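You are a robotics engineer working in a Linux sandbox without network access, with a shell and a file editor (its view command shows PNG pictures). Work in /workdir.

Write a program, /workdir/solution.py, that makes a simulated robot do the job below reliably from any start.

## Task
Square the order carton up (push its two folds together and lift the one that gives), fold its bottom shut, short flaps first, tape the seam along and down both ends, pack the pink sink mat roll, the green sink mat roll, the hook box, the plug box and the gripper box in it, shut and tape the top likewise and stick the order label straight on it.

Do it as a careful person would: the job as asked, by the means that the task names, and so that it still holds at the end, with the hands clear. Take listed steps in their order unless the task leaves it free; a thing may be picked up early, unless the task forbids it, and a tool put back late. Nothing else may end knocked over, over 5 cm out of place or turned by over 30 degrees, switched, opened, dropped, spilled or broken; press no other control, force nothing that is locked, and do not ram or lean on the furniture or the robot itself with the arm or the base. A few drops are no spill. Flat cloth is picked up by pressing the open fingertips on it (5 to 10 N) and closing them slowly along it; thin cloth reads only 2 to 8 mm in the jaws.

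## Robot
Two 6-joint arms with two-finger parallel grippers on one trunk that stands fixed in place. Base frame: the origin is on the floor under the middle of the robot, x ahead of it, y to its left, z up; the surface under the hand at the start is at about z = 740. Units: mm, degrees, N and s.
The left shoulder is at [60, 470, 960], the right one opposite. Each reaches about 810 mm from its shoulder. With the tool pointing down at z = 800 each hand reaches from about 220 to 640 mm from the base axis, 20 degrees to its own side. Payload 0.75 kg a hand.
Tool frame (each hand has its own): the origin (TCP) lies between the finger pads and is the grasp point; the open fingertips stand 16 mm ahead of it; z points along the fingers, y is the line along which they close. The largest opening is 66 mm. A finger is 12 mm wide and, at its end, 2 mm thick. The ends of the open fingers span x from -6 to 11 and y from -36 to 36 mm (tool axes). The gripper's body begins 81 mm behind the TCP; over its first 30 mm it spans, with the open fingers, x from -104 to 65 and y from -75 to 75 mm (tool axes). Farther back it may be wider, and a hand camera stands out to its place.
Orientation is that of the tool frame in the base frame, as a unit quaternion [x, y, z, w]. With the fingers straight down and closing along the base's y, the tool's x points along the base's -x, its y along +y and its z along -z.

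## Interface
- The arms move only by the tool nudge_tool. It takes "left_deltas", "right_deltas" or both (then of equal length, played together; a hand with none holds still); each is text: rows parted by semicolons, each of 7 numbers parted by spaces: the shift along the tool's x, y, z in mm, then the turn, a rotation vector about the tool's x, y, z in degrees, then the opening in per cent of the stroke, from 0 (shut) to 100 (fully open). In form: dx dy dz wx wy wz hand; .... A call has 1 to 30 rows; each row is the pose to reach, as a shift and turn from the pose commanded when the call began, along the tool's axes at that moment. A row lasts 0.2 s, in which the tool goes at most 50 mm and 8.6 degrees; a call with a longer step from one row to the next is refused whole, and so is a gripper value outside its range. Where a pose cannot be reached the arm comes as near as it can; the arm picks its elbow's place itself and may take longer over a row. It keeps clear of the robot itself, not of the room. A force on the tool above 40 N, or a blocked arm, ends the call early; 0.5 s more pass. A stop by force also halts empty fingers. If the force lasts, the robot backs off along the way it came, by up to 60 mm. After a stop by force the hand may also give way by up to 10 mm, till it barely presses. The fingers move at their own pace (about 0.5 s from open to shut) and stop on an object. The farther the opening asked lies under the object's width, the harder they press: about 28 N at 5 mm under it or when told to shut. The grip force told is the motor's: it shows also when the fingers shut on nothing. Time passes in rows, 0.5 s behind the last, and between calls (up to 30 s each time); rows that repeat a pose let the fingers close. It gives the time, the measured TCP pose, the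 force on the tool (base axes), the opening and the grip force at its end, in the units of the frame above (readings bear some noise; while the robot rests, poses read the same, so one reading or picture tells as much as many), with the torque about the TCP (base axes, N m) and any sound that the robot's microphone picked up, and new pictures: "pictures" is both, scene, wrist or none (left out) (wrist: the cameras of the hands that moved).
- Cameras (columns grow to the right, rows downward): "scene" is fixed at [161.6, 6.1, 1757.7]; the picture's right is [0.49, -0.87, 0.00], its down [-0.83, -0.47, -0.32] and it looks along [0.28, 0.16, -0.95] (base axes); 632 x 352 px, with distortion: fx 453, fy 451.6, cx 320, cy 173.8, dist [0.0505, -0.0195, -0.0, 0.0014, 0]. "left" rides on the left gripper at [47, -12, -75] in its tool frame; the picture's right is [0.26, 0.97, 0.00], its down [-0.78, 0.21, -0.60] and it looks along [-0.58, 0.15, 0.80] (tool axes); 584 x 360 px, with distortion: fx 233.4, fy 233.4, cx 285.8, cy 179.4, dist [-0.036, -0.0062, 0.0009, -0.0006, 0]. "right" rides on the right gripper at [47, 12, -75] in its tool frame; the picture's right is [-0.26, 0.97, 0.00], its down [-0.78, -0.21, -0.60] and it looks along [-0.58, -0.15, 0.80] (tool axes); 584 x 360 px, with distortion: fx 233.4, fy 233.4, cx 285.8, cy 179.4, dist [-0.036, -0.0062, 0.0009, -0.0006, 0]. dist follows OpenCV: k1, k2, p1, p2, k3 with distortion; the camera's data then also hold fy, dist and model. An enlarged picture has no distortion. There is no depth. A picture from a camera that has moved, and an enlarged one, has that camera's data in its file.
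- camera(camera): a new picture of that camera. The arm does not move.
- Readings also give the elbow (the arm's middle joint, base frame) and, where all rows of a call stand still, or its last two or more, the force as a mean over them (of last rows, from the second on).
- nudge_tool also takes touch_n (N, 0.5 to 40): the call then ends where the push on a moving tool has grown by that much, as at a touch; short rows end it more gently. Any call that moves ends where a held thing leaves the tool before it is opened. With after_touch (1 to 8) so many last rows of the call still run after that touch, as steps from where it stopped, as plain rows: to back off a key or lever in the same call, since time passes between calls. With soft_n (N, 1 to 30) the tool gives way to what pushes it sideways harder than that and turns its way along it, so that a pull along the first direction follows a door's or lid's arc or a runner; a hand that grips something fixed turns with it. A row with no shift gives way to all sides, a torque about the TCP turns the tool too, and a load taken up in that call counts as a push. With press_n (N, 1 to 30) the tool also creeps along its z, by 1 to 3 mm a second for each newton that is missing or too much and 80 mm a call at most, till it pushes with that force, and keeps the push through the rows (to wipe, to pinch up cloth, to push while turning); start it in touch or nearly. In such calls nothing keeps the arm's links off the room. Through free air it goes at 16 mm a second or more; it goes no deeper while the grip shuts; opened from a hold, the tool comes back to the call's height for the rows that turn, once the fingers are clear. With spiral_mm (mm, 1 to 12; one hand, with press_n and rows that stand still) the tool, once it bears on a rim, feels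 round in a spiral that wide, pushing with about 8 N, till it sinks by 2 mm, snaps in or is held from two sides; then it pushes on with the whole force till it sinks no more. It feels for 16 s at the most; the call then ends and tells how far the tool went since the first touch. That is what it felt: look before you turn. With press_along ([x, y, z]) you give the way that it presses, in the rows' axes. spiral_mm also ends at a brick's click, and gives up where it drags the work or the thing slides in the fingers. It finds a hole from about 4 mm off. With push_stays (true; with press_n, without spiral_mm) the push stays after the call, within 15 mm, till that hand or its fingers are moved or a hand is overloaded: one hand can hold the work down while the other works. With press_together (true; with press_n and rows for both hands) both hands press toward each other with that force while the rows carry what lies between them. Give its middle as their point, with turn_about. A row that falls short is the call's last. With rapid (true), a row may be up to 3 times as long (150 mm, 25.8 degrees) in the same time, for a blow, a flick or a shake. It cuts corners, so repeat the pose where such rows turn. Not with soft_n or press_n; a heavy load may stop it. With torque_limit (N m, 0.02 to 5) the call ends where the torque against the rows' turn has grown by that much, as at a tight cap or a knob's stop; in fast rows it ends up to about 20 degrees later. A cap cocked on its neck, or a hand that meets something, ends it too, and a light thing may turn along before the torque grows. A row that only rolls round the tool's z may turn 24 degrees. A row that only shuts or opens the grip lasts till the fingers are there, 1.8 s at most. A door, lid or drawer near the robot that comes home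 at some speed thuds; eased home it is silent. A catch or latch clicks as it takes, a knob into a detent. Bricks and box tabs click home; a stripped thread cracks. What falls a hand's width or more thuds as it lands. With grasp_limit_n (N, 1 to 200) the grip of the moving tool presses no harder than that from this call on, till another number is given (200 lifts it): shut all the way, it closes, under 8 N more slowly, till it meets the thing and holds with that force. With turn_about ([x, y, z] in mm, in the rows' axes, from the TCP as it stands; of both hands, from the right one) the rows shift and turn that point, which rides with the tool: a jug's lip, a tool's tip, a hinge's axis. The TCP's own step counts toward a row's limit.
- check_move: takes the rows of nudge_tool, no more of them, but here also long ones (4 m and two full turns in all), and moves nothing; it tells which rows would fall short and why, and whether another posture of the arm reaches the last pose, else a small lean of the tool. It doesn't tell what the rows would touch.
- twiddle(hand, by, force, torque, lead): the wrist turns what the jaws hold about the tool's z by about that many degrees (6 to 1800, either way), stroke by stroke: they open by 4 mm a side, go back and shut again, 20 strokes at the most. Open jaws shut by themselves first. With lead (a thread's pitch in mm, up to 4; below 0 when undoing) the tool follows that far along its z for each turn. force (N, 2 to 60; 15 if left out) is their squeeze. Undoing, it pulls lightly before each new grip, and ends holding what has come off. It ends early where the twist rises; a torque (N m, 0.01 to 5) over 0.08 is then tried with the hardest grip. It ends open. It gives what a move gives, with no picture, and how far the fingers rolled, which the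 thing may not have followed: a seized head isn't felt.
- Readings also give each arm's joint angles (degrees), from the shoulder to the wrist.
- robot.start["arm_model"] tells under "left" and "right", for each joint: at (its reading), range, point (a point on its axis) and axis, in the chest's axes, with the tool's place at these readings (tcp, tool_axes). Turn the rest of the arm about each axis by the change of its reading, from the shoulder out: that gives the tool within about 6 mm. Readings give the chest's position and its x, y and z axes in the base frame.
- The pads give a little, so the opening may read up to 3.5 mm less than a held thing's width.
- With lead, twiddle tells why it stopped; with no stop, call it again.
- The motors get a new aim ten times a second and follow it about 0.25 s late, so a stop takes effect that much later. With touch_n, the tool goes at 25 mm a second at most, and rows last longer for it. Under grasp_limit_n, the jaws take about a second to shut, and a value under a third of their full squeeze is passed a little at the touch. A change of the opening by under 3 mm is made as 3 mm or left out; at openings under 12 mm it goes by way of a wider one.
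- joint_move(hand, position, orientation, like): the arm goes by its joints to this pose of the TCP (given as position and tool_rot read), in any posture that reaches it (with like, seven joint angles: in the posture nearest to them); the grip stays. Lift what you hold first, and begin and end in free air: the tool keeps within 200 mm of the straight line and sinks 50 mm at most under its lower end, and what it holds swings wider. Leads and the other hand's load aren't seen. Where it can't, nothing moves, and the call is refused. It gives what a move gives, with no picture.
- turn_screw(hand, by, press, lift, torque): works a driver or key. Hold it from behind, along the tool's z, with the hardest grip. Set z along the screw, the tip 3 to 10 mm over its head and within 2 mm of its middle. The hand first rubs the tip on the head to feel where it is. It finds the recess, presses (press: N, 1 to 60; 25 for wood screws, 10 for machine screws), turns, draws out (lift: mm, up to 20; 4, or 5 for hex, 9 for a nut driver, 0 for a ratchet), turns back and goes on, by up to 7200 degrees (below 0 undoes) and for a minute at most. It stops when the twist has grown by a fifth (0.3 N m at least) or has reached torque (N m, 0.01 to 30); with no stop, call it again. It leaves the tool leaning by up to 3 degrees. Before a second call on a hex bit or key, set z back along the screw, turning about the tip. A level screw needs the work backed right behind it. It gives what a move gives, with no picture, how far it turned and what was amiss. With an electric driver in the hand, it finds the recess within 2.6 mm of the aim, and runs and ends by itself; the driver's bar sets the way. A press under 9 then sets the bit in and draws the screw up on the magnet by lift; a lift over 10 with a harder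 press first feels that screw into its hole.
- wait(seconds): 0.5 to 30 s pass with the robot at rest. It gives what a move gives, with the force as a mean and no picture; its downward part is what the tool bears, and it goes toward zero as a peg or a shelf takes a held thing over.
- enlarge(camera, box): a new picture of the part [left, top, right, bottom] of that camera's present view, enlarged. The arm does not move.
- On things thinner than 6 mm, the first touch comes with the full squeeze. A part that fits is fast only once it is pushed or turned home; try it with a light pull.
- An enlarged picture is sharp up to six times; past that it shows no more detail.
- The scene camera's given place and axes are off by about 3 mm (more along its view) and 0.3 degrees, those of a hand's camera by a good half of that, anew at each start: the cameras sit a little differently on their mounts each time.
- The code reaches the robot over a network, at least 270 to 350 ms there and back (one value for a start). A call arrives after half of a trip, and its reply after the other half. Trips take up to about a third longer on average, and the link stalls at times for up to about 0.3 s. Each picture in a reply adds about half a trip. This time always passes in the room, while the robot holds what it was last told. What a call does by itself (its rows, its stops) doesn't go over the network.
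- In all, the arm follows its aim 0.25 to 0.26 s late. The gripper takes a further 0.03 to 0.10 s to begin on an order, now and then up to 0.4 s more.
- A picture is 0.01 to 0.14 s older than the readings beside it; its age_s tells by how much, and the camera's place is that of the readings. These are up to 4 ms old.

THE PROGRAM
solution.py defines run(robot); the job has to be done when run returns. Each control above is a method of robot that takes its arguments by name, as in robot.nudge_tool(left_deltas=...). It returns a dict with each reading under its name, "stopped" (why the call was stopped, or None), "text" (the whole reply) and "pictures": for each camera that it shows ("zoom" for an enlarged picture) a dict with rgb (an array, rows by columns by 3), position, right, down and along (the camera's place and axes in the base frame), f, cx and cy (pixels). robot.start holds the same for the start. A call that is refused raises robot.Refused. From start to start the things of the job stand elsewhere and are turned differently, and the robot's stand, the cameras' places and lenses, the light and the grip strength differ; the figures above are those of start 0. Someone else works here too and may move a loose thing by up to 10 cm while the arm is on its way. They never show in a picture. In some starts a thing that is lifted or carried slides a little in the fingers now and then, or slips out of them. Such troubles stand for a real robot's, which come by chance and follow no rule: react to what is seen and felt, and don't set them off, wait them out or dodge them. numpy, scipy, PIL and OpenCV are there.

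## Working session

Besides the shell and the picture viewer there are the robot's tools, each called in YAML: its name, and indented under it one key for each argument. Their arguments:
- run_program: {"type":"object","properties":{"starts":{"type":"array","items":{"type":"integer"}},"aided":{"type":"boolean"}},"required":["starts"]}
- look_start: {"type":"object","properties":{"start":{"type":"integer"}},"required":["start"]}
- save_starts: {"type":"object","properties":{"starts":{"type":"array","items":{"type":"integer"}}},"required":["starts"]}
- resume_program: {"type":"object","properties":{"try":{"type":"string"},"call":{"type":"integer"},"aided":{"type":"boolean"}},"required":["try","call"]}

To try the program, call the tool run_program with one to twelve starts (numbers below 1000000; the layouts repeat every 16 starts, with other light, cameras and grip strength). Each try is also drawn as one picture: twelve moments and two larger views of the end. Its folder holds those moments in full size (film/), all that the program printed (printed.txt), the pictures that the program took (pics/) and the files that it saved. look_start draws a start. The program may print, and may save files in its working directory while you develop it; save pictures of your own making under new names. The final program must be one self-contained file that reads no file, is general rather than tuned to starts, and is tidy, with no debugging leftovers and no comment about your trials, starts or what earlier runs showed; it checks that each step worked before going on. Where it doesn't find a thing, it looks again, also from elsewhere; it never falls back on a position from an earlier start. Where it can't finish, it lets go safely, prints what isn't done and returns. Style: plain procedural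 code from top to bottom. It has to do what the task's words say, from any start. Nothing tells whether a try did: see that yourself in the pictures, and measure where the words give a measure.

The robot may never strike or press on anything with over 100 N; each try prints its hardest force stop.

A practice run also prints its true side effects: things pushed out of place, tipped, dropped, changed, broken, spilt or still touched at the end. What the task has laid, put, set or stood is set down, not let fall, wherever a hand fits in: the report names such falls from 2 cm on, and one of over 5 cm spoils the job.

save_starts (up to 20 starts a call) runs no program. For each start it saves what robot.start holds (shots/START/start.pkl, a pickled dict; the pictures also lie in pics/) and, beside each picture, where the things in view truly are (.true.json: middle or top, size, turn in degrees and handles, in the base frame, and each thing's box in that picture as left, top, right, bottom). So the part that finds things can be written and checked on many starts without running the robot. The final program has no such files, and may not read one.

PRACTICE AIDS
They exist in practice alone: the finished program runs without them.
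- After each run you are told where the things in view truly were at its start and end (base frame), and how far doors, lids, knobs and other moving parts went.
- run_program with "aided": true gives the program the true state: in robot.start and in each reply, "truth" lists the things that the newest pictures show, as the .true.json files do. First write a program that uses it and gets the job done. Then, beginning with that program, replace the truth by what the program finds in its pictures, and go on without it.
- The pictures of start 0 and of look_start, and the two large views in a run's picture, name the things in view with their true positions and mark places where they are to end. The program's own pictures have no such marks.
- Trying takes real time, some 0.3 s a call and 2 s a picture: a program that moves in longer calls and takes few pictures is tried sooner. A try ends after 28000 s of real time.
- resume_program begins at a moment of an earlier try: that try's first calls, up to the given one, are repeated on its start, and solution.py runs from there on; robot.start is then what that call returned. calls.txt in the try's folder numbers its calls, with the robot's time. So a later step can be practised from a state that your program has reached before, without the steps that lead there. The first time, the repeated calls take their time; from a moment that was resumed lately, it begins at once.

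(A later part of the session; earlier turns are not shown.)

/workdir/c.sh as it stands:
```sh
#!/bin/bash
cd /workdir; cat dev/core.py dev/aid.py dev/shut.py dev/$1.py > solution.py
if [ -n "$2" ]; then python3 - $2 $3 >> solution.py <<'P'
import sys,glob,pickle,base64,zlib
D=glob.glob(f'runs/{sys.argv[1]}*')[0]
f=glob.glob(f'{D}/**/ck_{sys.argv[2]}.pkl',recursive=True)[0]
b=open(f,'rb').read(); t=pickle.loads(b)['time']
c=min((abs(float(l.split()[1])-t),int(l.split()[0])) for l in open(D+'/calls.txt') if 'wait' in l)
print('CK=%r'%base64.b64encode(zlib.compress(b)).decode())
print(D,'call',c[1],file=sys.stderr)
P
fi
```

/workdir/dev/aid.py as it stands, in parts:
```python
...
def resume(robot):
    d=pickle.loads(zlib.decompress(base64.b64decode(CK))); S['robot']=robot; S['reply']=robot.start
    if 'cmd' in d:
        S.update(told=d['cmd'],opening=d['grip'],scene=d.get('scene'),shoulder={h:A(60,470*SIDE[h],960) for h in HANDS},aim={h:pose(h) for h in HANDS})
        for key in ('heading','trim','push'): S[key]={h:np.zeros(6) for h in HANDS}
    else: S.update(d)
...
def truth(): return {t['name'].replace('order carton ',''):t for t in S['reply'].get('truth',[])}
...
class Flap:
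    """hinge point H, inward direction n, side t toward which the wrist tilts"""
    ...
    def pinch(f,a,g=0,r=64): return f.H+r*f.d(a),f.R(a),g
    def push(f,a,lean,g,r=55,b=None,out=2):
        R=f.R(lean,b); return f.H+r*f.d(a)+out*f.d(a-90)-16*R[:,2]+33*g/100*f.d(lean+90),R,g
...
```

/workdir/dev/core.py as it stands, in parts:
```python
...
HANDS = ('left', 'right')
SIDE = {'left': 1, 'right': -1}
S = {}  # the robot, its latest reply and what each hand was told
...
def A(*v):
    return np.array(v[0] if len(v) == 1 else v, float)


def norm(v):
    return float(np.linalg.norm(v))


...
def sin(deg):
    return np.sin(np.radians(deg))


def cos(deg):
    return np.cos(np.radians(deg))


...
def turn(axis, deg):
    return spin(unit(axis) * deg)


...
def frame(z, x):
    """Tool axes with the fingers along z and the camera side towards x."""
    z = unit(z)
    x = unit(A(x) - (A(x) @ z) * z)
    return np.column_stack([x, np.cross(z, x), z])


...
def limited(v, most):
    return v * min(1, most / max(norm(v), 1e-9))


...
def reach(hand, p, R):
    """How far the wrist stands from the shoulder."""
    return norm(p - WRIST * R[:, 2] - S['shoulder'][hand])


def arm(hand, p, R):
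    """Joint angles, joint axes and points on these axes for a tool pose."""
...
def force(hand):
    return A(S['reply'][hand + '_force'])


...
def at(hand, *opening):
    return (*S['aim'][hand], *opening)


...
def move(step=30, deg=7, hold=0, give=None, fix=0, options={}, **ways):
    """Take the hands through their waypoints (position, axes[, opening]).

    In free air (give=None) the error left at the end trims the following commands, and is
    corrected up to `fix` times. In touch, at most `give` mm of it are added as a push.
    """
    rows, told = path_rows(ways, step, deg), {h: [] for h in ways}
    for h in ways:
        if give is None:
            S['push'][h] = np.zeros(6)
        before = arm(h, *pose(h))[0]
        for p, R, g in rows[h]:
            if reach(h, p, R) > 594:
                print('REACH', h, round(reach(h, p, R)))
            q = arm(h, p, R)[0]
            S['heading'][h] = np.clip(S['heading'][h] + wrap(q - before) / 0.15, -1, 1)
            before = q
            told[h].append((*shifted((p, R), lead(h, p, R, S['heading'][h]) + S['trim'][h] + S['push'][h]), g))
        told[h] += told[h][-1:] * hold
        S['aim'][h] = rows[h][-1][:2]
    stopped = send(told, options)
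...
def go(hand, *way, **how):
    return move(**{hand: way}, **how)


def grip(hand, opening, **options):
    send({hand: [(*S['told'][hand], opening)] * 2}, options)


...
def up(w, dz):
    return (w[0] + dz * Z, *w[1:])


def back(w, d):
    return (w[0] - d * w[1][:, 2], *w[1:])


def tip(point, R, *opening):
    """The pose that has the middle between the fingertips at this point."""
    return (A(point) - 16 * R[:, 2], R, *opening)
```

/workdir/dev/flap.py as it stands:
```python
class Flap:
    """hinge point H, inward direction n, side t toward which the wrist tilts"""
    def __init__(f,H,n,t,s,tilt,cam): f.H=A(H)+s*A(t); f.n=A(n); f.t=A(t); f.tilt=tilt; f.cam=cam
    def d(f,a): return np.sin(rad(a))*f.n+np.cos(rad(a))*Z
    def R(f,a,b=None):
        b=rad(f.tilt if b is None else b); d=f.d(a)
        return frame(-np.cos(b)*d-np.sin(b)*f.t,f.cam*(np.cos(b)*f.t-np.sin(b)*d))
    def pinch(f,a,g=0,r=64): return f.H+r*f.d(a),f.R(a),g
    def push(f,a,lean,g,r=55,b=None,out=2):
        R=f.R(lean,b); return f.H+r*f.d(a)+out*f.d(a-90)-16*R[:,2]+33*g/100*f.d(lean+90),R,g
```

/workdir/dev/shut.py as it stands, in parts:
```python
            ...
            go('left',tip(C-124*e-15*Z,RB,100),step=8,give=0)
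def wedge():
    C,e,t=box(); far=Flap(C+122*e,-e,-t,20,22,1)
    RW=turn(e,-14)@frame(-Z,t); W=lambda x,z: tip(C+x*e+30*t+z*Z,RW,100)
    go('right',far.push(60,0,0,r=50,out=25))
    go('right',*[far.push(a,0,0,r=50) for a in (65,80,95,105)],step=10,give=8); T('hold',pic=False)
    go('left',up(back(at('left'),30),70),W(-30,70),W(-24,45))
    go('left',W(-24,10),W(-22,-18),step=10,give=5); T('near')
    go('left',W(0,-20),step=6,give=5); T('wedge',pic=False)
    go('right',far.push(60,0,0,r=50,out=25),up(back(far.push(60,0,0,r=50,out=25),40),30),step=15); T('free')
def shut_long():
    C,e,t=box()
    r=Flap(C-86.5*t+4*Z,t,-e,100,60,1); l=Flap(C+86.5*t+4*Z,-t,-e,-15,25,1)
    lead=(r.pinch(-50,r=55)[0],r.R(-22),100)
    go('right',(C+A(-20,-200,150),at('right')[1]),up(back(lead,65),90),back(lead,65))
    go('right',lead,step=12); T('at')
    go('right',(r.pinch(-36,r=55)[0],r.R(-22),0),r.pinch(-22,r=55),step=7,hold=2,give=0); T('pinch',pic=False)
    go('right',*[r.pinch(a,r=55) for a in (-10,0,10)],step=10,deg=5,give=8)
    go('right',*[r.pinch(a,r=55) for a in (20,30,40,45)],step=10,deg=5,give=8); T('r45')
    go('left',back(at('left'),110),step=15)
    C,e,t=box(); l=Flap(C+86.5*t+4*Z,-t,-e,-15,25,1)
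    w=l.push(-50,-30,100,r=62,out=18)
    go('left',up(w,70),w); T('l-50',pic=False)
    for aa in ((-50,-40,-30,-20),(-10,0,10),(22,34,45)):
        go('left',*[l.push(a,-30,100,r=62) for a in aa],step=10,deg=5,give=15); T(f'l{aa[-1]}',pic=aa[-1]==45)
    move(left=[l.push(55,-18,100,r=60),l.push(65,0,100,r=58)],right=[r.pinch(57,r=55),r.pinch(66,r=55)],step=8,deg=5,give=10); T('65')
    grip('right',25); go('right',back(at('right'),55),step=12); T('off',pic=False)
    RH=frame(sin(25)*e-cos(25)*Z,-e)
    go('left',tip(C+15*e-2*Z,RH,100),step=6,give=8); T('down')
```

```bash
cd /workdir && cat dev/model.py && cat /tmp/t2.py; cat dev/e2.py; D=$(ls -dt runs/036*); cat $(find $D -name log.txt) | cut -c1-250; grep wait $D/calls.txt | tail -5
```

```text
"""offline clearance model: gripper point clouds against boxes"""
import numpy as np, itertools, os
os.chdir('/tmp')
exec(open('/workdir/dev/lib.py').read().split('import pickle,base64')[0])
src=open('/workdir/dev/lib.py').read(); exec(src[src.index('tip=lambda'):src.index('def gunlog')])
def boxpts(lo,hi,step=9):
    g=[np.linspace(l,h,max(2,int(np.ceil((h-l)/step))+1)) for l,h in zip(lo,hi)]
    P=np.array(list(itertools.product(*g))); on=((P==lo)|(P==hi)).any(1); return P[on]
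def parts(h,g):
    s=1 if h=='left' else -1; w=33*g/100; out={}
    F=[]
    for z in np.arange(16,-74,-6.):
        t=min(1,(16-z)/66); x0,x1=-6-24*t,11+19*t; th=2+30*t
        for x in np.linspace(x0,x1,5):
            for y in (0,th/2,th): F.append((x,w+y,z))
    F=np.array(F); out['f+']=F; out['f-']=F*[1,-1,1]
    out['rail']=boxpts((-25,-76,-105),(25,76,-73))
    out['d405']=np.vstack([boxpts((-104,-22,-140),(-60,22,-90)),boxpts((-60,-15,-135),(-25,15,-105))])
    out['cam']=boxpts((25,-12*s-12,-100),(68,-12*s+12,-72))
    out['body']=boxpts((-35,-35,-235),(35,35,-105),14)
    return out
def cloud(h,p,R,g=0):
    out={k:v@R.T+p for k,v in parts(h,g).items()}
    q=ik(h,p,R)
    if q is not None:
        s=1 if h=='left' else -1; w=p-199.7*R[:,2]; az=rad(-s*q[0]); fo=rad(q[1]+q[2])
        d=A(np.cos(az)*np.sin(fo),np.sin(az)*np.sin(fo),np.cos(fo)); F=frame(d,Z+.01*X)
        out['arm']=boxpts((-22,-25,-300),(22,25,0),16)@F.T+w
    return out
def boxdist(P,c,M,half):
    d=np.abs((P-c)@M)-half; return (np.linalg.norm(np.maximum(d,0),axis=1)+np.minimum(d.max(1),0)).min()
def panels(C,ang,M=np.eye(3)):
    """C: centre of the short hinge plane; ang: near, far, left, right flap angles"""
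    out={}
    for k,n,dist,half,dz,a in (('near',X,122,81,0,ang[0]),('far',-X,122,81,0,ang[1]),('left',-Y,86.5,121,4,ang[2]),('right',Y,86.5,121,4,ang[3])):
        n=M@n; H=C-n*dist+dz*Z; d=np.sin(rad(a))*n+np.cos(rad(a))*Z; t=np.cross(Z,n)
        out[k+'F']=(H+43*d,np.column_stack([d,t,np.cross(d,t)]),A(43,half,2))
        out[k+'W']=(H-50*Z,np.column_stack([Z,t,n]),A(50,half+4,2))
    out['table']=(A(600,0,690),np.eye(3),A(335,600,50)); out['plat']=(A(0,0,700),np.eye(3),A(185,600,133))
    return out
def check(tag,poses,boxes,skip=(),lim=20):
    from scipy.spatial import cKDTree
    cl={h:cloud(h,*v) for h,v in poses.items()}; res=[]
    for h,c in cl.items():
        for k,P in c.items():
            for b,B in boxes.items():
                if (h[0]+k[0],b) in skip: continue
                d=boxdist(P,*B)
                if d<lim: res.append((round(d),f'{h[0]}.{k}-{b}'))
    if len(cl)==2:
        for k,P in cl['left'].items():
            T=cKDTree(P)
            for j,Q in cl['right'].items():
                d=T.query(Q)[0].min()
                if d<lim+10: res.append((round(d),f'l.{k}-r.{j}'))
    rs=' '.join(f"{h[0]}:{np.linalg.norm(v[0]-199.7*v[1][:,2]-A(60,470 if h=='left' else -470,960)):.0f}{'' if ik(h,*v[:2]) is None else np.round(ik(h,*v[:2])[3:]).astype(int).tolist()}" for h,v in poses.items())
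    print(tag,rs,' '.join(f'{n}={d}' for d,n in sorted(res)[:5]))
exec(open('/workdir/dev/model.py').read())
exec(open('/workdir/dev/flap.py').read().split('def up(')[0])
for zh in (923,840):
  C=A(405,0,zh); print(zh)
  RW=turn(X,-14)@frame(-Z,Y); W=tip(C+A(0,30,-18),RW,100)
  far=Flap(C+122*X,-X,-Y,30,35,1)
  for x in (-22,0): check(f'hold{x}',{'left':tip(C+A(x,30,-18),RW,100),'right':far.push(112,-5,0,r=52,b=30)},panels(C,(100,112,-50,-50)),[('lf','nearF'),('lf','farF'),('rf','farF')])
  r=Flap(C+A(0,-86.5,4),Y,-X,100,65,1); sk=[('lf','nearF'),('lf','farF'),('rf','rightF')]
  for a in (-50,-20,10,45): check(f'r{a}',{'left':W,'right':r.pinch(a,r=55)},panels(C,(100,100,-50,a)),sk)
  l=Flap(C+A(0,86.5,4),-Y,-X,-15,25,1)
  for a,ln,ar in ((-50,-30,45),(-10,-30,45),(20,-30,45),(45,-30,45),(65,0,65)): check(f'l{a}',{'left':l.push(a,ln,100,r=60),'right':r.pinch(ar,r=55)},panels(C,(90,90,a,ar)),[('lf','leftF'),('rf','rightF')])
F=np.diag([-1,1,-1])
def gun(P,lean):
    G=turn(Y,-lean)@np.column_stack([-Z,X,-Y]); return A(P)+G@A(-188,33,-4),G@F
def run(robot):
    init(robot)
    G0=turn(Z,5); R=G0@F; P=A(411,-379.5,767)
    jumpq('left',[380,330,950],frame([0,-1,-.5],Z))
    jumpq('right',P+150*Z,R); move(right=[(P+40*Z,R,80)]); move(step=10,right=[(P,R)],hold=1); gunlog('at')
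    grip('right',0); gunlog('grip')
    roller=pose('right')[0]-G0@A(-188,33,-4)
    for a in (8,20,35,50,62):
        G=turn([np.cos(rad(30)),np.sin(rad(30)),0],a)@G0
        c=A(roller[0]-a*.5,roller[1],740+12*np.sin(rad(a))+29*np.cos(rad(a)))
        move(step=10,deg=4,right=[lagged('right',c+G@A(-188,33,-4),G@F)],hold=1); gunlog(f'a{a}')
    snap([500,-380,800],110)
    G=turn([np.cos(rad(30)),np.sin(rad(30)),0],80)@G0
    move(step=20,deg=5,right=[(c+A(-30,0,80)+G@A(-188,33,-4),G@F),gun([500,-330,860],0),gun([520,-60,800],0)],hold=1); gunlog('up');snap([450,-100,900],110); hcam('left')
    ck('g')
    move(left=[tip([440,130,800],turn(X,-20)@frame(-Z,-Y)),tip([440,130,740],turn(X,-20)@frame(-Z,-Y))])
    for z in (780,765,750):
        move(step=5,right=[gun([520,-60,z],10)],hold=1); gunlog(f'z{z}')
    snap([470,-60,780],70)
    for x in (500,480,440,400):
        move(step=5,right=[gun([x,-60,750],20)],hold=1); gunlog(f'x{x}')
    snap([470,-60,780],70)
    ck('h')
pinch t=169 |l p[275,-2,987] m[0,-1,0] u[0,0,0] F[1,-1,2] w2 |r p[509,-17,986] m[3,0,0] u[0,0,0] F[9,7,2] w2 || BB=-51 FB=-50 LB=10 sh=95 l[520,-1,879] r[277,-3,876] in[390,-2,922],-180
p45 t=172 |l p[321,2,980] m[1,-1,11] u[0,0,0] F[-4,4,5] w2 |r p[508,-17,984] m[1,0,-2] u[0,0,0] F[9,8,2] w2 || BB=-51 FB=-50 LB=11 RB=42 sh=95 r[275,-3,876] l[519,-1,877] in[389,-2,921],-180
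a45 t=176 |l p[345,5,980] m[-11,-6,3] u[11,6,-3] F[-8,6,1] w66 |r p[511,-20,984] m[4,-3,-2] u[0,0,0] F[9,6,-1] w2 || BB=-51 FB=-50 LB=11 RB=36 sh=95 l[522,-4,877] r[278,-4,877] in[393,-4,921],180
a75 t=178 |l p[371,9,956] m[-1,-2,2] u[11,8,-5] F[-1,-2,5] w66 |r p[513,-22,984] m[6,-5,-2] u[0,0,0] F[7,2,-1] w2 || BB=-51 FB=-50 LB=11 RB=78 sh=95 l[524,-6,877] r[280,-2,876] in[394,-4,921],179
a105 t=179 |l p[374,8,934] m[2,-3,10] u[6,8,-11] F[-2,-3,12] w66 |r p[512,-20,984] m[5,-3,-1] u[0,0,0] F[7,5,0] w3 || BB=-51 FB=-50 LB=12 RB=102 sh=92 l[524,-5,878] r[280,-3,876] in[399,-4,922],179
a122 t=181 |l p[370,13,906] m[6,3,0] u[1,5,-11] F[2,-2,7] w66 |r p[510,-18,984] m[3,-1,-1] u[0,0,0] F[5,4,0] w2 || BB=-51 FB=-50 LB=11 RB=126 sh=93 r[278,-2,876] l[521,-3,878] in[395,-2,922],180
p45 t=193 |l p[260,-2,921] m[-5,-2,0] u[0,0,0] F[-3,5,0] w66 |r p[480,-24,968] m[5,-4,0] u[0,0,0] F[7,5,1] w2 || BB=-51 FB=-50 LB=43 RB=66 sh=93 r[276,-11,876] l[520,-5,876] in[393,-8,921],-178
a45 t=197 |l p[261,-2,922] m[-4,-3,0] u[0,0,0] F[-3,4,0] w66 |r p[450,-36,979] m[10,-5,4] u[-10,5,-4] F[-1,-3,1] w66 || BB=-51 FB=-50 LB=36 RB=66 sh=93 r[275,-11,876] l[519,-18,876] in[392,-14,921],178
a75 t=198 |l p[261,-2,922] m[-4,-3,0] u[0,0,0] F[-3,4,0] w66 |r p[428,-34,955] m[4,-2,2] u[-12,6,-6] F[-1,-6,2] w66 || BB=-51 FB=-50 LB=77 RB=66 sh=93 r[275,-11,876] l[519,-17,876] in[393,-14,921],178
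a105 t=200 |l p[261,-3,922] m[-4,-3,0] u[0,0,0] F[-1,4,1] w66 |r p[418,-27,922] m[-6,4,-1] u[-7,3,-5] F[2,0,6] w66 || BB=-51 FB=-50 LB=110 RB=66 sh=92 r[275,-11,876] l[519,-16,876] in[394,-13,921],179
a122 t=202 |l p[262,-2,922] m[-2,-3,0] u[0,0,0] F[-1,3,1] w66 |r p[424,-24,905] m[-7,6,1] u[1,-3,-5] F[-4,-3,3] w66 || BB=-51 LB=123 RB=66 sh=91 r[278,-11,876] l[521,-14,876] in[398,-12,921],179
REACH right 600
REACH right 594
hold t=210 |l p[264,-2,922] m[0,-3,0] u[0,0,0] F[-2,2,0] w66 |r p[484,-44,933] m[2,0,6] u[-2,0,-6] F[2,1,5] w0 || BB=-51 LB=105 RB=66 sh=91 r[286,-14,876] l[529,-21,876] in[406,-17,921],178
near t=217 |l p[388,16,924] m[0,-1,3] u[0,1,-3] F[0,-1,4] w66 |r p[484,-44,931] m[2,0,4] u[-2,0,-6] F[0,0,5] w0 || BB=-51 FB=-50 LB=107 RB=109 sh=91 l[529,-21,876] r[286,-14,876] in[406,-17,921],178
wedge t=219 |l p[410,18,918] m[0,1,-1] u[-1,0,-2] F[-5,5,0] w66 |r p[484,-44,931] m[2,1,4] u[-2,0,-6] F[0,0,4] w0 || BB=-51 FB=-50 LB=107 RB=103 sh=91 l[529,-21,876] r[286,-14,876] in[406,-17,921],178
REACH right 600
REACH right 603
REACH right 607
REACH right 610
REACH right 614
REACH right 618
free t=222 |l p[425,12,958] m[16,-5,39] u[-1,0,-2] F[2,0,23] w66 |r p[491,-44,977] m[-9,16,-75] u[0,0,0] F[-8,-2,-23] w0 || BB=-51 FB=-50 LB=66 RB=75 sh=90 l[544,-26,876] r[300,-21,876] in[422,-23,921],179
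REACH right 597
STOP stopped in row 3 (right hand): the force on the tool passed its limit at 40 N (the readings are from after the stop) (hand on the other arm); the commanded pose is now the measured one
STOP stopped in row 4 (right hand): the force on the tool passed its limit at 40 N (the readings are from after the stop); the commanded pose is now the measured one
at t=227 |l p[422,8,956] m[13,-9,38] u[-1,0,-2] F[-2,2,0] w66 |r p[486,-60,969] m[0,0,0] u[0,0,0] F[-4,-3,-3] w66 || BB=-51 FB=-50 LB=80 RB=66 sh=91 l[539,-23,876] r[295,-27,876] in[415,-25,921],-179
pinch t=236 |l p[422,7,957] m[13,-9,38] u[-1,0,-2] F[0,0,1] w66 |r p[327,-143,1062] m[7,-14,84] u[0,0,0] F[0,-4,-2] w0 || BB=-51 FB=-50 LB=79 RB=66 sh=91 l[539,-23,876] r[295,-27,876] in[415,-25,921],-179
r45 t=240 |l p[422,7,957] m[13,-10,39] u[-1,0,-2] F[0,1,1] w66 |r p[327,-81,1045] m[6,-12,79] u[-1,1,-8] F[0,-6,0] w0 || BB=-51 FB=-50 LB=79 RB=66 sh=91 l[539,-23,876] r[295,-27,876] in[415,-25,921],-179
l-50 t=248 |l p[423,92,984] m[3,-9,2] u[0,0,0] F[0,0,4] w66 |r p[327,-80,1046] m[5,-11,80] u[-1,1,-8] F[-1,-4,-1] w0 || BB=-51 FB=-63 LB=66 RB=66 sh=90 r[292,-28,876] l[536,-22,876] in[414,-24,921],-179
l-20 t=250 |l p[418,70,1014] m[-3,6,0] u[3,-6,0] F[-4,5,-1] w66 |r p[327,-80,1046] m[5,-11,80] u[-1,1,-8] F[-1,-4,0] w0 || BB=-51 FB=-52 LB=66 RB=66 sh=90 r[295,-28,876] l[539,-10,876] in[417,-19,921],-176
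l10 t=252 |l p[422,33,1022] m[1,0,4] u[2,-5,-4] F[-4,5,-1] w66 |r p[326,-80,1046] m[5,-10,80] u[-1,1,-8] F[-1,-3,0] w0 || BB=-51 FB=-52 LB=66 RB=66 sh=90 r[295,-28,876] l[539,-10,876] in[417,-19,921],-176
l45 t=254 |l p[424,-2,1005] m[2,-2,4] u[0,-3,-9] F[-3,5,-1] w66 |r p[326,-80,1046] m[5,-10,80] u[-1,1,-8] F[-1,-3,0] w0 || BB=-51 FB=-52 LB=66 RB=66 sh=90 l[539,-10,876] r[295,-28,876] in[417,-19,921],-176
REACH left 597
65 t=257 |l p[422,-17,986] m[0,5,18] u[0,-3,-10] F[-5,8,-2] w66 |r p[328,-72,1033] m[6,-14,83] u[-1,2,-10] F[-1,-6,-1] w0 || BB=-51 FB=-52 LB=66 RB=66 sh=90 l[539,-10,876] r[295,-28,876] in[417,-19,921],-176
off t=260 |l p[422,-17,986] m[0,4,18] u[0,-3,-10] F[-4,6,-1] w66 |r p[327,-73,1033] m[53,-41,73] u[0,0,0] F[-1,-3,-1] w16 || BB=-51 FB=-52 LB=66 RB=66 sh=90 l[539,-10,876] r[295,-28,876] in[417,-19,921],-176
REACH left 595
down t=261 |l p[422,-17,986] m[0,6,50] u[0,-1,-8] F[-4,5,-1] w66 |r p[327,-73,1033] m[53,-41,73] u[0,0,0] F[0,-4,0] w16 || BB=-51 FB=-52 LB=66 RB=66 sh=90 l[539,-10,876] r[295,-28,876] in[417,-19,921],-176
75 136.1 s wait
92 161.1 s wait
115 205.9 s wait
125 223.4 s wait
148 262.9 s wait
```

View /workdir/pics/m.png

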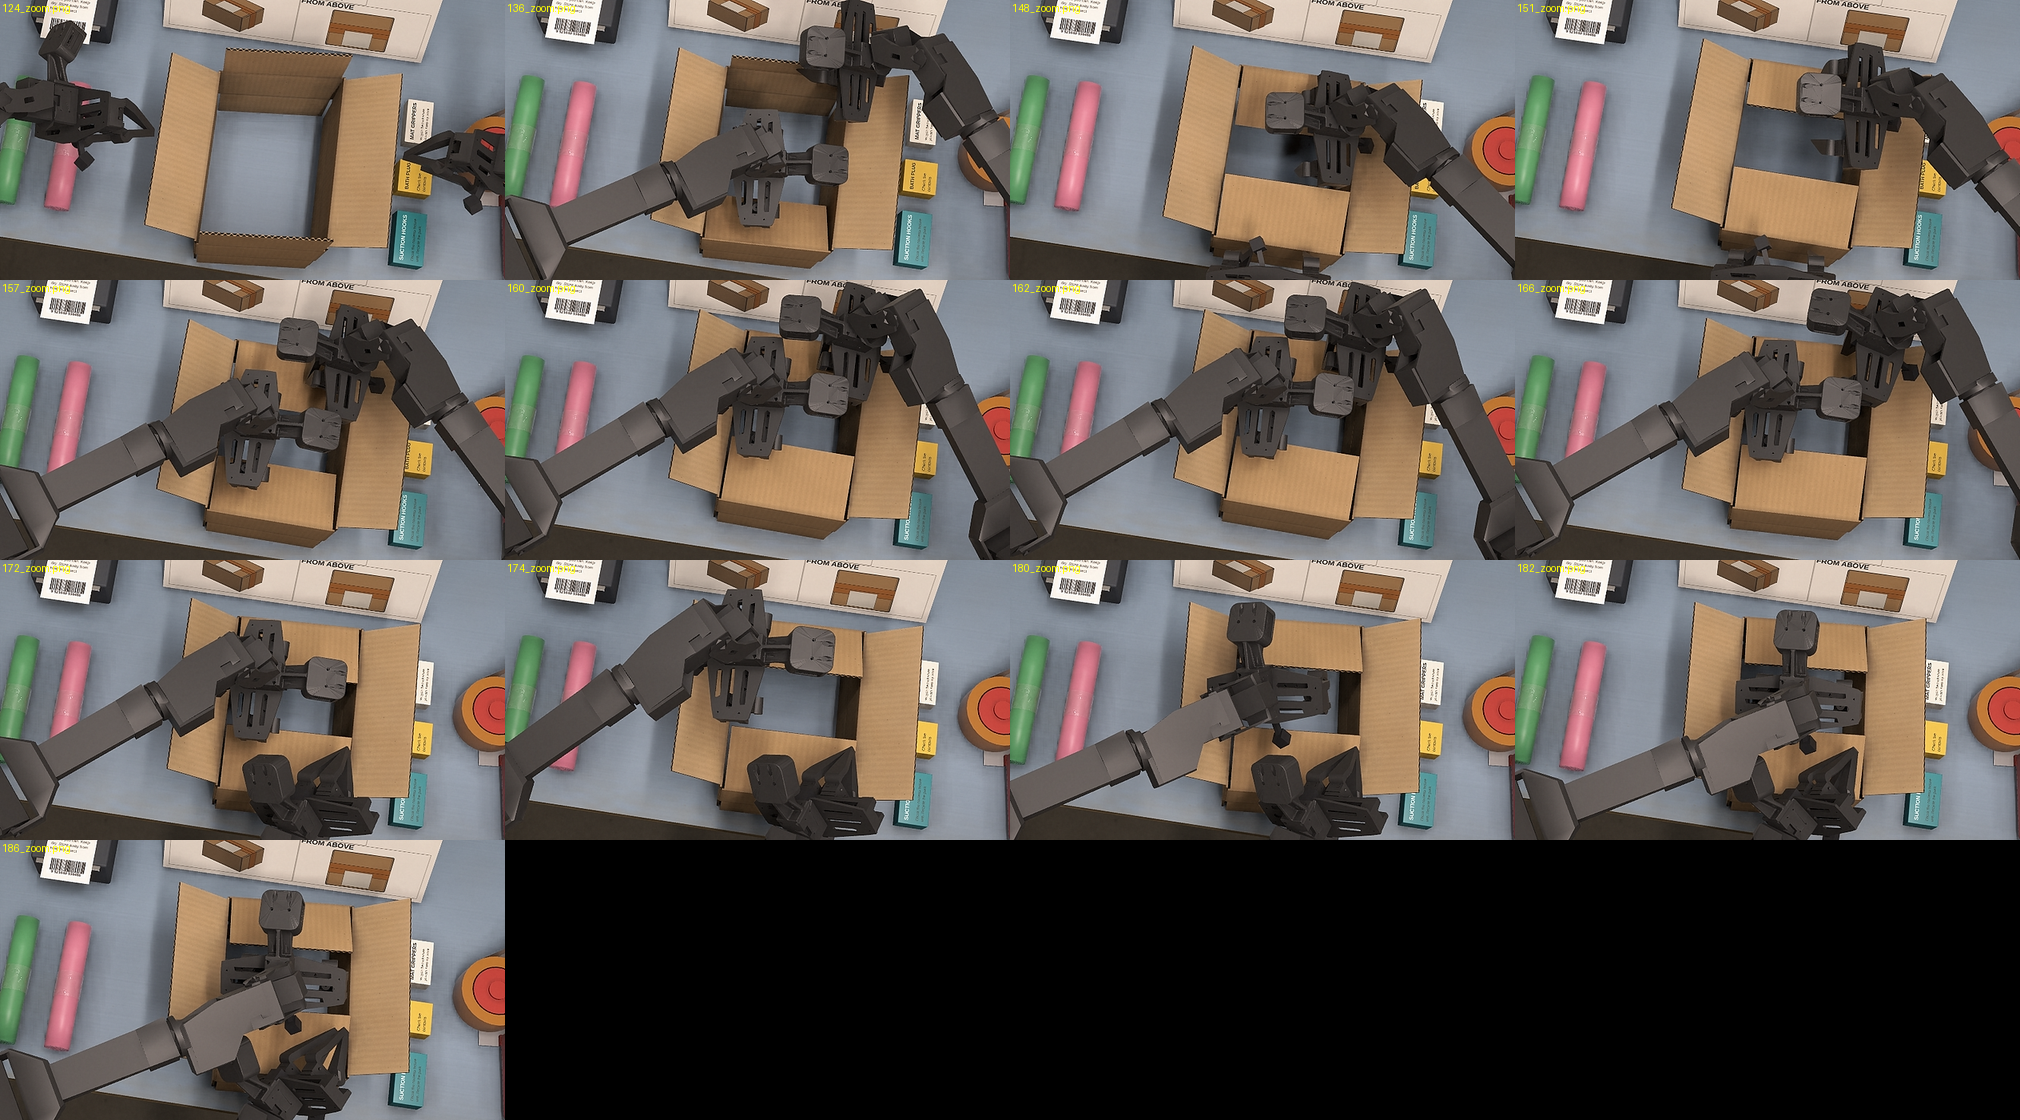

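```bash
cd /workdir && python3 - <<'E'
s=open('dev/core.py').read()
s=s.replace("""            S['push'][h] = np.zeros(6)
        elif give is None:
            S['trim'][h] = S['trim'][h] + error
""","""            S['push'][h], S['trim'][h] = np.zeros(6), np.zeros(6)
        elif give is None:
            if norm(error[:3]) > 15:
                print('MISS', h, np.round(error), np.round(force(h)), S['reply']['text'][:200])
            S['trim'][h] = S['trim'][h] + np.r_[limited(error[:3], 8), limited(error[3:], 2)]
""")
open('dev/core.py','w').write(s)
E
cat > dev/dry.py <<'E'
"""dry run: exec this after core+aid+steps; fake robot that follows exactly and reports clearances"""
import itertools,sys,builtins
from scipy.spatial import cKDTree
print=builtins.print
def boxpts(lo,hi,step=10):
    g=[np.linspace(l,h,max(2,int(np.ceil((h-l)/step))+1)) for l,h in zip(lo,hi)]
    P=np.array(list(itertools.product(*g))); on=((P==lo)|(P==hi)).any(1); return P[on]
_pc={}
def parts(h,g):
    if (h,g) in _pc: return _pc[h,g]
    s=SIDE[h]; w=33*g/100; out={}; F=[]
    for z in np.arange(16,-74,-6.):
        t=min(1,(16-z)/66); x0,x1=-6-24*t,11+19*t; th=2+30*t
        for x in np.linspace(x0,x1,5):
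            for y in (0,th/2,th): F.append((x,w+y,z))
    F=np.array(F); out['f']=np.vstack([F,F*[1,-1,1]])
    out['rail']=boxpts((-25,-76,-105),(25,76,-73))
    out['d405']=np.vstack([boxpts((-104,-22,-140),(-60,22,-90)),boxpts((-60,-15,-135),(-25,15,-105))])
    out['cam']=boxpts((25,-12*s-12,-100),(68,-12*s+12,-72))
    out['body']=boxpts((-35,-35,-235),(35,35,-105),14)
    _pc[h,g]=out; return out
_fa=boxpts((-22,-25,-300),(22,25,0),16)
HELD={}
def cloud(h,p,R,g=0):
    out={k:v@R.T+p for k,v in {**parts(h,g),**HELD.get(h,{})}.items()}
    q,ax,pt=arm(h,p,R); out['arm']=_fa@frame(ax[3],Z+.01*X).T+pt[3]
    return out
def boxdist(P,c,M,half):
    d=np.abs((P-c)@M)-half; return (np.linalg.norm(np.maximum(d,0),axis=1)+np.minimum(d.max(1),0)).min()
def panels(C,ang,M=np.eye(3)):
    out={}
    for k,n,dist,half,dz,a in (('near',X,122,81,0,ang[0]),('far',-X,122,81,0,ang[1]),('left',-Y,86.5,121,4,ang[2]),('right',Y,86.5,121,4,ang[3])):
        n=M@n; H=C-n*dist+dz*Z; t=np.cross(Z,n)
        if a is not None:
            d=sin(a)*n+cos(a)*Z
            out[k+'F']=(H+43*d,np.column_stack([d,t,np.cross(d,t)]),A(43,half,2))
        out[k+'W']=(H-50*Z,np.column_stack([Z,t,n]),A(50,half+4,2))
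    return out
ROOM={'table':(A(600,0,690),np.eye(3),A(335,600,50)),'plat':(A(0,0,700),np.eye(3),A(185,600,133)),'leaf':(A(734,-20,872),np.eye(3),A(96,210,132))}
DRY={'C':A(400,0,923),'ang':[0,0,-50,-50],'lim':12}
def gaps(poses,moved=HANDS,fingers=False):
    cl={h:cloud(h,*v) for h,v in poses.items()}; res={}
    B={**ROOM,**(panels(DRY['C'],DRY['ang']) if DRY['ang'] else {}),**DRY.get('more',{})}
    for h in moved:
        if h not in cl: continue
        for k,P in cl[h].items():
            for b,bx in B.items():
                if k=='f' and not fingers and b not in ROOM: continue
                res[f'{h[0]}.{k}-{b}']=boxdist(P,*bx)
    if len(cl)==2:
        for k,P in cl['left'].items():
            Tr=cKDTree(P)
            for j,Q in cl['right'].items(): res[f'l.{k}-r.{j}']=Tr.query(Q,distance_upper_bound=60)[0].min()-8
    return res
def limits(h,p,R):
    q=arm(h,p,R)[0]; return f"{h[0]}:{reach(h,p,R):.0f}{np.round(q[3:]).astype(int).tolist()}".replace(' ','')
def check(tag,fingers=False,**poses):
    r=gaps(poses,fingers=fingers)
    print(tag,*[limits(h,*v[:2]) for h,v in poses.items()],*[f'{n}={d:.0f}' for n,d in sorted(r.items(),key=lambda x:x[1])[:5] if d<DRY['lim']+10])
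def _reply():
    r={'stopped':None,'time_s':0,'text':''}
    for h in HANDS:
        p,R=S['told'][h]; r.update({h+'_position':p,h+'_tool_rot':Rotation.from_matrix(R).as_quat(),h+'_force':np.zeros(3),h+'_gripper_width':.66*S['opening'][h]})
    S['reply']=r
def lead(*a): return np.zeros(6)
def send(rows,options):
    worst={}; top={h:0 for h in rows}; qs={h:[] for h in rows}
    for k in range(len(next(iter(rows.values())))):
        for h in rows:
            S['told'][h],S['opening'][h]=rows[h][k][:2],rows[h][k][2]; top[h]=max(top[h],reach(h,*S['told'][h])); qs[h].append(arm(h,*S['told'][h])[0][3:])
        for n,d in gaps({h:(*S['told'][h],S['opening'][h]) for h in HANDS},rows).items(): worst[n]=min(worst.get(n,99),d)
    f=sys._getframe(1)
    while f.f_code.co_name in('move','go','grip'): f=f.f_back
    print(f'{f.f_code.co_name}:{f.f_lineno}',*[f"{h[0]}:{top[h]:.0f}{np.round(np.abs(qs[h]).max(0)).astype(int).tolist()}".replace(' ','')+('!!' if top[h]>592 or np.abs(qs[h]).max()>170 else '') for h in rows],*[f'{n}={d:.0f}' for n,d in sorted(worst.items(),key=lambda x:x[1])[:4] if d<DRY['lim']])
    _reply()
def dry(left,right,**k):
    DRY.update(k); S['shoulder']={h:A(60,470*SIDE[h],960) for h in HANDS}
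    S['aim']={'left':left[:2],'right':right[:2]}; S['told']=dict(S['aim']); S['opening']={'left':left[2],'right':right[2]}
    for key in ('heading','trim','push'): S[key]={h:np.zeros(6) for h in HANDS}
    _reply()
def T(*a,**k): pass
def ck(*a): pass
def snap(*a,**k): pass
def wait(*a): pass
def hcam(*a): pass
def hzoom(*a): pass
def box(zh=None): return DRY['C'].copy(),X,Y
def flaps(*a): DRY['ang']=list(a)
S['shoulder']={h:A(60,470*SIDE[h],960) for h in HANDS}
E
echo "def flaps(*a): pass" >> dev/aid.py
cat > dry.sh <<'E'
#!/bin/bash
# ./dry.sh files... <<< code
cd /tmp; python3 -c "
import sys
for f in ['core','aid','shut']+sys.argv[1:]+['dry']: exec(compile(open('/workdir/dev/'+f+'.py').read().replace(\"print('REACH'\",\"(0\"),f,'exec'))
exec(sys.stdin.read())" "$@"
E
chmod +x dry.sh
python3 - <<'E'
s=open('/workdir/dev/shut.py').read()
a=s.index('def wedge'); 
s=s[:a]+'''def wedge():
    C,e,t=box(); far=Flap(C+122*e,-e,-t,35,35,1); flaps(66,66,-50,-50)
    RW=turn(e,-14)@frame(-Z,t); W=lambda x,z: tip(C+x*e+30*t+z*Z,RW,100)
    go('right',far.push(60,0,0,r=50,out=25))
    go('right',*[far.push(a,0,0,r=50) for a in (65,80,95,105)],step=10,give=8); T('hold',pic=False); flaps(66,105,-50,-50)
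    go('left',up(back(at('left'),30),70),W(-30,70),W(-24,45))
    go('left',W(-24,10),W(-22,-18),step=10,give=5); T('near',pic=False)
    go('left',W(0,-20),step=6,give=5); T('wedge',pic=False); flaps(105,105,-50,-50)
    R=frame(.77*t-.64*Z,-t)
    go('right',tip(C+85*e-70*t+45*Z,R,0),tip(C+80*e-170*t+100*Z,R,0),step=15); T('free')
def shut_long():
    C,e,t=box()
    r=Flap(C-86.5*t+4*Z,t,-e,100,60,1)
    lead=(r.pinch(-50,r=55)[0],r.R(-22),100)
    go('right',up(back(lead,65),100),back(lead,65))
    go('right',lead,step=12); T('at')
    go('right',(r.pinch(-36,r=55)[0],r.R(-22),0),r.pinch(-22,r=55),step=7,hold=2,give=0); T('pinch',pic=False); flaps(105,105,-50,None)
    go('right',*[r.pinch(a,r=55) for a in (-10,0,10)],step=10,deg=5,give=8)
    go('right',*[r.pinch(a,r=55) for a in (20,30,40,45)],step=10,deg=5,give=8); T('r45'); flaps(90,90,-50,45)
    C,e,t=box(); l=Flap(C+86.5*t+4*Z,-t,-e,-10,33,1)
    go('left',tip(C+70*t+75*Z,turn(e,-25)@frame(-Z,t)),step=15)
    w=l.push(-50,-30,100,r=62,out=18)
    go('left',up(w,60),w); T('l-50',pic=False); flaps(90,90,None,45)
    for aa in ((-50,-40,-30,-20),(-10,0,10),(22,34,45)):
        go('left',*[l.push(a,-30,100,r=62) for a in aa],step=10,deg=5,give=15); T(f'l{aa[-1]}',pic=aa[-1]==45)
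    flaps(90,90,65,65)
    move(left=[l.push(55,-18,100,r=60),l.push(65,0,100,r=58)],right=[r.pinch(57,r=55),r.pinch(66,r=55)],step=8,deg=5,give=10); T('65')
    grip('right',25); go('right',back(at('right'),55),step=12); T('off',pic=False)
    RH=frame(sin(25)*e-cos(25)*Z,-e); flaps(90,90,90,90)
    go('left',tip(C+15*e-2*Z,RH,100),step=6,give=8); T('down')
'''
open('/workdir/dev/shut.py','w').write(s)
E
./dry.sh <<'E'
for zh in (923,837):
  C=A(400,-12,zh); far=Flap(C+122*X,-X,-Y,15,38,1)
  dry(tip(C-124*X-15*Z,frame(.5*X-.15*Y-.87*Z,X),100),up(far.push(60,10,100,b=30,out=10),30),C=C)
  wedge(); shut_long()
E
```

```text
wedge:22 r:557[31,68,62]
wedge:23 r:551[34,66,69] r.cam-rightF=-2
wedge:24 l:561[31,83,93]
wedge:25 l:551[9,76,41]
wedge:26 l:546[10,70,43]
wedge:28 r:520[54,69,90] r.cam-rightF=-1
shut_long:33 r:453[74,70,144]
shut_long:34 r:314[83,61,149]
shut_long:35 r:339[82,55,147]
shut_long:36 r:421[77,73,138]
shut_long:37 r:492[65,92,99]
shut_long:39 l:542[19,69,51]
shut_long:41 l:512[21,65,75]
shut_long:43 l:435[21,32,76]
shut_long:43 l:460[22,35,78]
shut_long:43 l:479[25,36,82] l.cam-r.d405=8
shut_long:45 l:561[31,73,81] r:518[70,102,68] l.cam-r.f=11
shut_long:46 r:518[70,102,54] l.cam-r.f=6
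shut_long:46 r:540[69,108,53] l.cam-r.f=11
shut_long:48 l:571[30,75,69]
wedge:22 r:534[35,56,71]
wedge:23 r:529[39,54,78] r.cam-rightF=-2
wedge:24 l:530[37,67,84]
wedge:25 l:524[11,62,44]
wedge:26 l:529[11,57,45]
wedge:28 r:505[61,61,103] r.cam-rightF=-1
shut_long:33 r:422[168,64,178]!!
shut_long:34 r:300[96,58,170]!!
shut_long:35 r:322[95,54,169]
shut_long:36 r:405[88,67,157]
shut_long:37 r:486[68,88,112]
shut_long:39 l:522[22,57,57]
shut_long:41 l:480[52,52,107]
shut_long:43 l:404[48,18,103]
shut_long:43 l:430[36,22,93]
shut_long:43 l:453[37,24,97] l.cam-r.d405=8
shut_long:45 l:541[36,61,94] r:520[68,98,78] r.cam-plat=4 r.body-plat=10 l.cam-r.f=11 r.rail-plat=12
shut_long:46 r:520[68,98,62] r.cam-plat=4 l.cam-r.f=6 r.body-plat=10 r.rail-plat=12
shut_long:46 r:540[68,105,62] r.rail-plat=-19 r.cam-plat=3 r.f-plat=7 r.body-plat=10
shut_long:48 l:554[32,63,77]
```

```bash
cd /workdir && cat dev/e14.py; cat dev/e13.py; cat dev/e1.py; cat dev/e7.py
```

```text
def run(robot):
    resume(robot)
    C=A(422,-9,923)
    fl={'left':Flap(A(436,76,927),Y,-X,0,10,1),'right':Flap(A(409,-95,927),-Y,-X,0,10,1)}
    def both(f,**k): move(**{h:[up(w) for w in f(fl[h])] for h in HANDS},**k)
    def lead(f,g): return (f.pinch(0)[0],f.R(15),g)
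    go('left',up(lead(fl['left'],100),70),step=30)
    both(lambda f:[lead(f,100)],step=15); L('astride')
    both(lambda f:[f.pinch(15)],hold=3); L('pinch')
    fl={'left':Flap(A(405,86,927),Y,-X,0,10,1),'right':Flap(A(415,-86,927),-Y,-X,0,10,1)}
    both(lambda f:[f.pinch(25)],step=8,hold=1); L('square')
    for top in (60,100):
        both(lambda f:[f.pinch(a) for a in range(top-30,top+1,10)],step=10,deg=5,hold=1); L(f'spread{top}')
    both(lambda f:[f.pinch(a) for a in range(90,49,-10)],step=10,deg=5,hold=1); L('back')
    both(lambda f:[f.pinch(50,70)],hold=2)
    both(lambda f:[back(f.pinch(50,70),70)]); L('rel')
    ck('e')
def run(robot):
    resume(robot)
    p,R=S['cmd']['right']; H=A(485,-5,927); c0=A(400,-5,927)
    print(reach('right',p,R))
    ws=[]
    for k in range(1,10):
        t=min(1,k/3) if k<9 else 0
        T=turn(Y,8*t); p1=H+T@(p-H)+A(0,0,30*t); R1=T@R
        M=turn(Z,-90*min(k,8)/8); ws.append((c0+M@(p1-c0)+A(0,5,0)*min(k,8)/8,M@R1))
        print(reach('right',*ws[-1]))
    move(left=[([330,300,1080],frame([0,-.3,-1],-X),100)])
    move(step=15,deg=4,right=ws[:4]); L('half')
    move(step=15,deg=4,hold=1,right=ws[4:]); L('yawed')
    grip('right',100); L('free')
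    ck('d')
RL=lambda a: turn(X,-a)@frame(-Z,-Y)
RR=lambda a: turn(X,a)@frame(-Z,Y)
def run(robot):
    resume(robot)
    move(step=8,**{h:[(S['cmd'][h][0]-90*Y,S['cmd'][h][1])] for h in HANDS}); log('shift')
    def at(th,r,**k):
        P3=A(435,-150,745)+A(0,-r*np.cos(rad(th)),r*np.sin(rad(th)))
        move(step=8,hold=1,right=[tip(P3,RR(20))],**k); log(f'th{th}')
    at(115,150,left=[tip([440,90,765],RL(50))]); snap()
    at(125,145,left=[tip([440,130,765],RL(50))])
    at(135,145,left=[tip([440,220,800],RL(40))]); snap()
    at(150,145,left=[tip([440,300,860],RL(20))])
    at(170,145); snap()
    at(185,145); wait(2); log('w'); snap()
    for th in (165,150,135,120,105,90,75,60): at(th,150)
    wait(5); log('free'); snap()
    ck('c')
def run(robot):
    resume(robot)
    piv=A(405.5,30,915); d=turn(Z,-2)@-X; ax=turn(Z,-2)@Y; n=np.cross(ax,d)
    M0=np.column_stack([d,ax,n])
    C0=piv-50*d-85*n
    zt=unit(-d*np.cos(rad(35))+ax*np.sin(rad(35)))
    R0=frame(zt,-ax); P0=piv+62*d-30*ax
    jumpq('left',[300,330,1000],frame([0,-.5,-1],-Y))
    move(right=[(S['cmd']['right'][0]+A(0,-60,150),S['cmd']['right'][1])]); jumpq('right',P0-60*zt+A(0,-100,150),R0); move(right=[(P0-60*zt+150*Z,R0),(P0-60*zt+10*Z,R0,100)]); log('pre')
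    move(step=12,hold=1,right=[lagged('right',P0,R0,70)]); log('at')
    grip('right',0); log('grip')
    pl=M0.T@(P0-C0); Rl=M0.T@R0
    for k in range(1,7):
        t=k/6
        M=turn(Y,90*t)@turn(Z,2*t)@M0
        h=max(abs(M[2,0])*137+abs(M[2,2])*87+abs(M[2,1])*120,0)
        C=A(C0[0]+(400-C0[0])*min(1,2*t),C0[1]*(1-t),740+h+14)
        move(step=15,deg=5,right=[(C+M@pl,M@Rl)])
    move(step=8,right=[(C+M@pl-10*Z,M@Rl)]); snap(); log('up'); ck('d')
    C=A(400,-5,923)
    def push(th,r,lean,x,out=0,s=1):
        return tip(C+A(x,s*(122-r*np.sin(rad(th))+out*np.cos(rad(th))),6+r*np.cos(rad(th))+out*np.sin(rad(th))),turn(X,-s*lean)@frame(-Z,-s*Y),0)
    w=push(0,60,60,60,70)
    move(left=[(w[0]+A(0,40,40),w[1],0),w])
    lean=lambda th: np.interp(th,[0,90,135],[60,45,20])
    xx=lambda th: np.interp(th,[0,30,70],[62,55,0])
    def go(ths,out=0,step=8): move(step=step,hold=1,left=[push(th,55,lean(th),xx(th),out) for th in ths])
    for top in (90,112,135):
        for th in np.linspace(top-30 if top>90 else 0,top,3 if top>90 else 7): go([th],0); log(f'th{th}')
        snap()
        go(np.linspace(top,20,6)[1:],8,12); log('rel')
        wait(5); log('rel')
        snap()
    ck('e')
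```

```bash
cd /workdir && cat > dev/e21.py <<'E'
def run(robot):
    resume(robot)
    C,e,t=box()
    fl={'left':Flap(C+86.5*t+4*Z,t,-e,0,10,1),'right':Flap(C-86.5*t+4*Z,-t,-e,0,10,1)}
    def both(f,**k): move(**{h:f(fl[h],h) for h in HANDS},**k)
    both(lambda f,h:[f.pinch(50,100)],step=12)
    cur={'left':50,'right':50}
    for seq in ((30,5),(100,100),(40,20),(100,100),(0,45),(100,100),(120,120)):
        goal=dict(zip(HANDS,seq))
        both(lambda f,h:[f.pinch(cur[h],0)],hold=2,give=0)
        both(lambda f,h:[f.pinch(a) for a in np.linspace(cur[h],goal[h],6)[1:]],step=10,deg=5,hold=1,give=6); T(f'to{seq}')
        both(lambda f,h:[f.pinch(a) for a in np.linspace(goal[h],(goal[h]+cur[h])/2,3)[1:]],step=10,deg=5,give=0)
        both(lambda f,h:[f.pinch((goal[h]+cur[h])/2,100)],hold=3,give=0); T('rel')
        Tt=truth(); print({k:v['now'] for k,v in Tt.items() if 'bottom flap' in k})
        cur={'left':-Tt['front bottom flap']['now'],'right':-Tt['back bottom flap']['now']}
        both(lambda f,h:[f.pinch(cur[h],100)])
E
./c.sh e21 028 e
```

```text
runs/028_start15 call 92
```

resume_program:
  try: "028_start15"
  call: 92
  aided: true

```text
start 15: the program ran to its end; ended at 244 s after 51 calls; force stops 0; side effects: none; picture: runs/037_start15/film.png
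truly, at the start (base frame, mm): sink mat roll middle [410.0, 310.0, 760.0], turned 0.0 degrees; order carton inside top [395.0, 120.0, 828.0], turned -90.0 degrees; sink mat roll middle [410.0, 385.0, 760.0], turned 0.0 degrees; hook box middle [345.0, -230.0, 757.0], turned 0.0 degrees; plug box middle [440.0, -230.0, 757.0], turned 0.0 degrees; gripper box middle [530.0, -230.0, 755.0], turned 0.0 degrees; order label middle [620.0, 330.0, 815.0], turned -90.0 degrees; order carton left bottom flap middle [350.0, 155.0, 749.0], turned to 0.0 degrees (shut 90.0, open 0.0); order carton back bottom flap middle [346.0, -50.0, 752.0], turned to 0.0 degrees (shut 90.0, open 0.0); order carton left wall middle [440.0, 155.0, 749.0], turned to 2.0 degrees (shut 90.0, open 0.0); order carton front bottom flap middle [346.0, 120.0, 742.0], turned to 0.0 degrees (shut 90.0, open 0.0); order carton back wall middle [440.0, -50.0, 752.0], turned to 178.0 degrees (shut 90.0, open 0.0); order carton left top flap middle [530.0, 155.0, 749.0], turned to 0.0 degrees (shut 90.0, open 0.0); order carton back top flap middle [534.0, -50.0, 752.0], turned to 0.0 degrees (shut 90.0, open 0.0); order carton front top flap middle [534.0, 120.0, 742.0], turned to 0.0 degrees (shut 90.0, open 0.0); label feeder middle [646.0, 330.0, 777.0], turned -90.0 degrees
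truly, at the end (base frame, mm): order carton middle [359.0, 78.0, 876.0], turned -180.0 degrees; sink mat roll middle [413.0, 302.0, 760.0], turned 0.0 degrees; order carton inside top [360.0, -9.0, 921.0], turned -180.0 degrees; sink mat roll middle [410.0, 385.0, 760.0], turned 0.0 degrees; hook box middle [345.0, -230.0, 757.0], turned 0.0 degrees; plug box middle [440.0, -230.0, 757.0], turned 0.0 degrees; gripper box middle [530.0, -230.0, 755.0], turned 0.0 degrees; order label middle [620.0, 330.0, 815.0], turned -90.0 degrees; order carton back bottom flap middle [394.0, -131.0, 946.0], turned to -64.5 degrees (shut 90.0, open 0.0); order carton front bottom flap middle [359.0, 116.0, 946.0], turned to -63.7 degrees (shut 90.0, open 0.0); order carton back wall middle [394.0, -92.0, 876.0], turned to 78.6 degrees (shut 90.0, open 0.0); order carton left bottom flap middle [499.0, -6.0, 966.0], turned to -0.0 degrees (shut 90.0, open 0.0); order carton front top flap middle [359.0, 78.0, 783.0], turned to -0.1 degrees (shut 90.0, open 0.0); order carton back top flap middle [394.0, -91.0, 783.0], turned to 1.4 degrees (shut 90.0, open 0.0); order carton left wall middle [499.0, -6.0, 876.0], turned to 101.4 degrees (shut 90.0, open 0.0); order carton right bottom flap middle [255.0, -8.0, 966.0], turned to 0.0 degrees (shut 90.0, open 0.0)
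truly, parts that move: order carton left bottom flap turns from 90 (shut) to 0 (open) degrees: 0 at the start, 0 to 0 on the way, -0 at the end; order carton back bottom flap turns from 90 (shut) to 0 (open) degrees: 0 at the start, -118 to 0 on the way, -64.5 at the end; order carton left wall turns from 90 (shut) to 0 (open) degrees: 2 at the start, 2 to 101.9 on the way, 101.4 at the end; order carton front bottom flap turns from 90 (shut) to 0 (open) degrees: 0 at the start, -118.9 to 0 on the way, -63.7 at the end; order carton back wall turns from 90 (shut) to 0 (open) degrees: 178 at the start, 78.1 to 178 on the way, 78.6 at the end; order carton left top flap turns from 90 (shut) to 0 (open) degrees: 0 at the start, 0 to 0 on the way, 0 at the end; order carton back top flap turns from 90 (shut) to 0 (open) degrees: 0 at the start, -1.1 to 1.6 on the way, 1.4 at the end; order carton front top flap turns from 90 (shut) to 0 (open) degrees: 0 at the start, -1.4 to 1.3 on the way, -0.1 at the end
```

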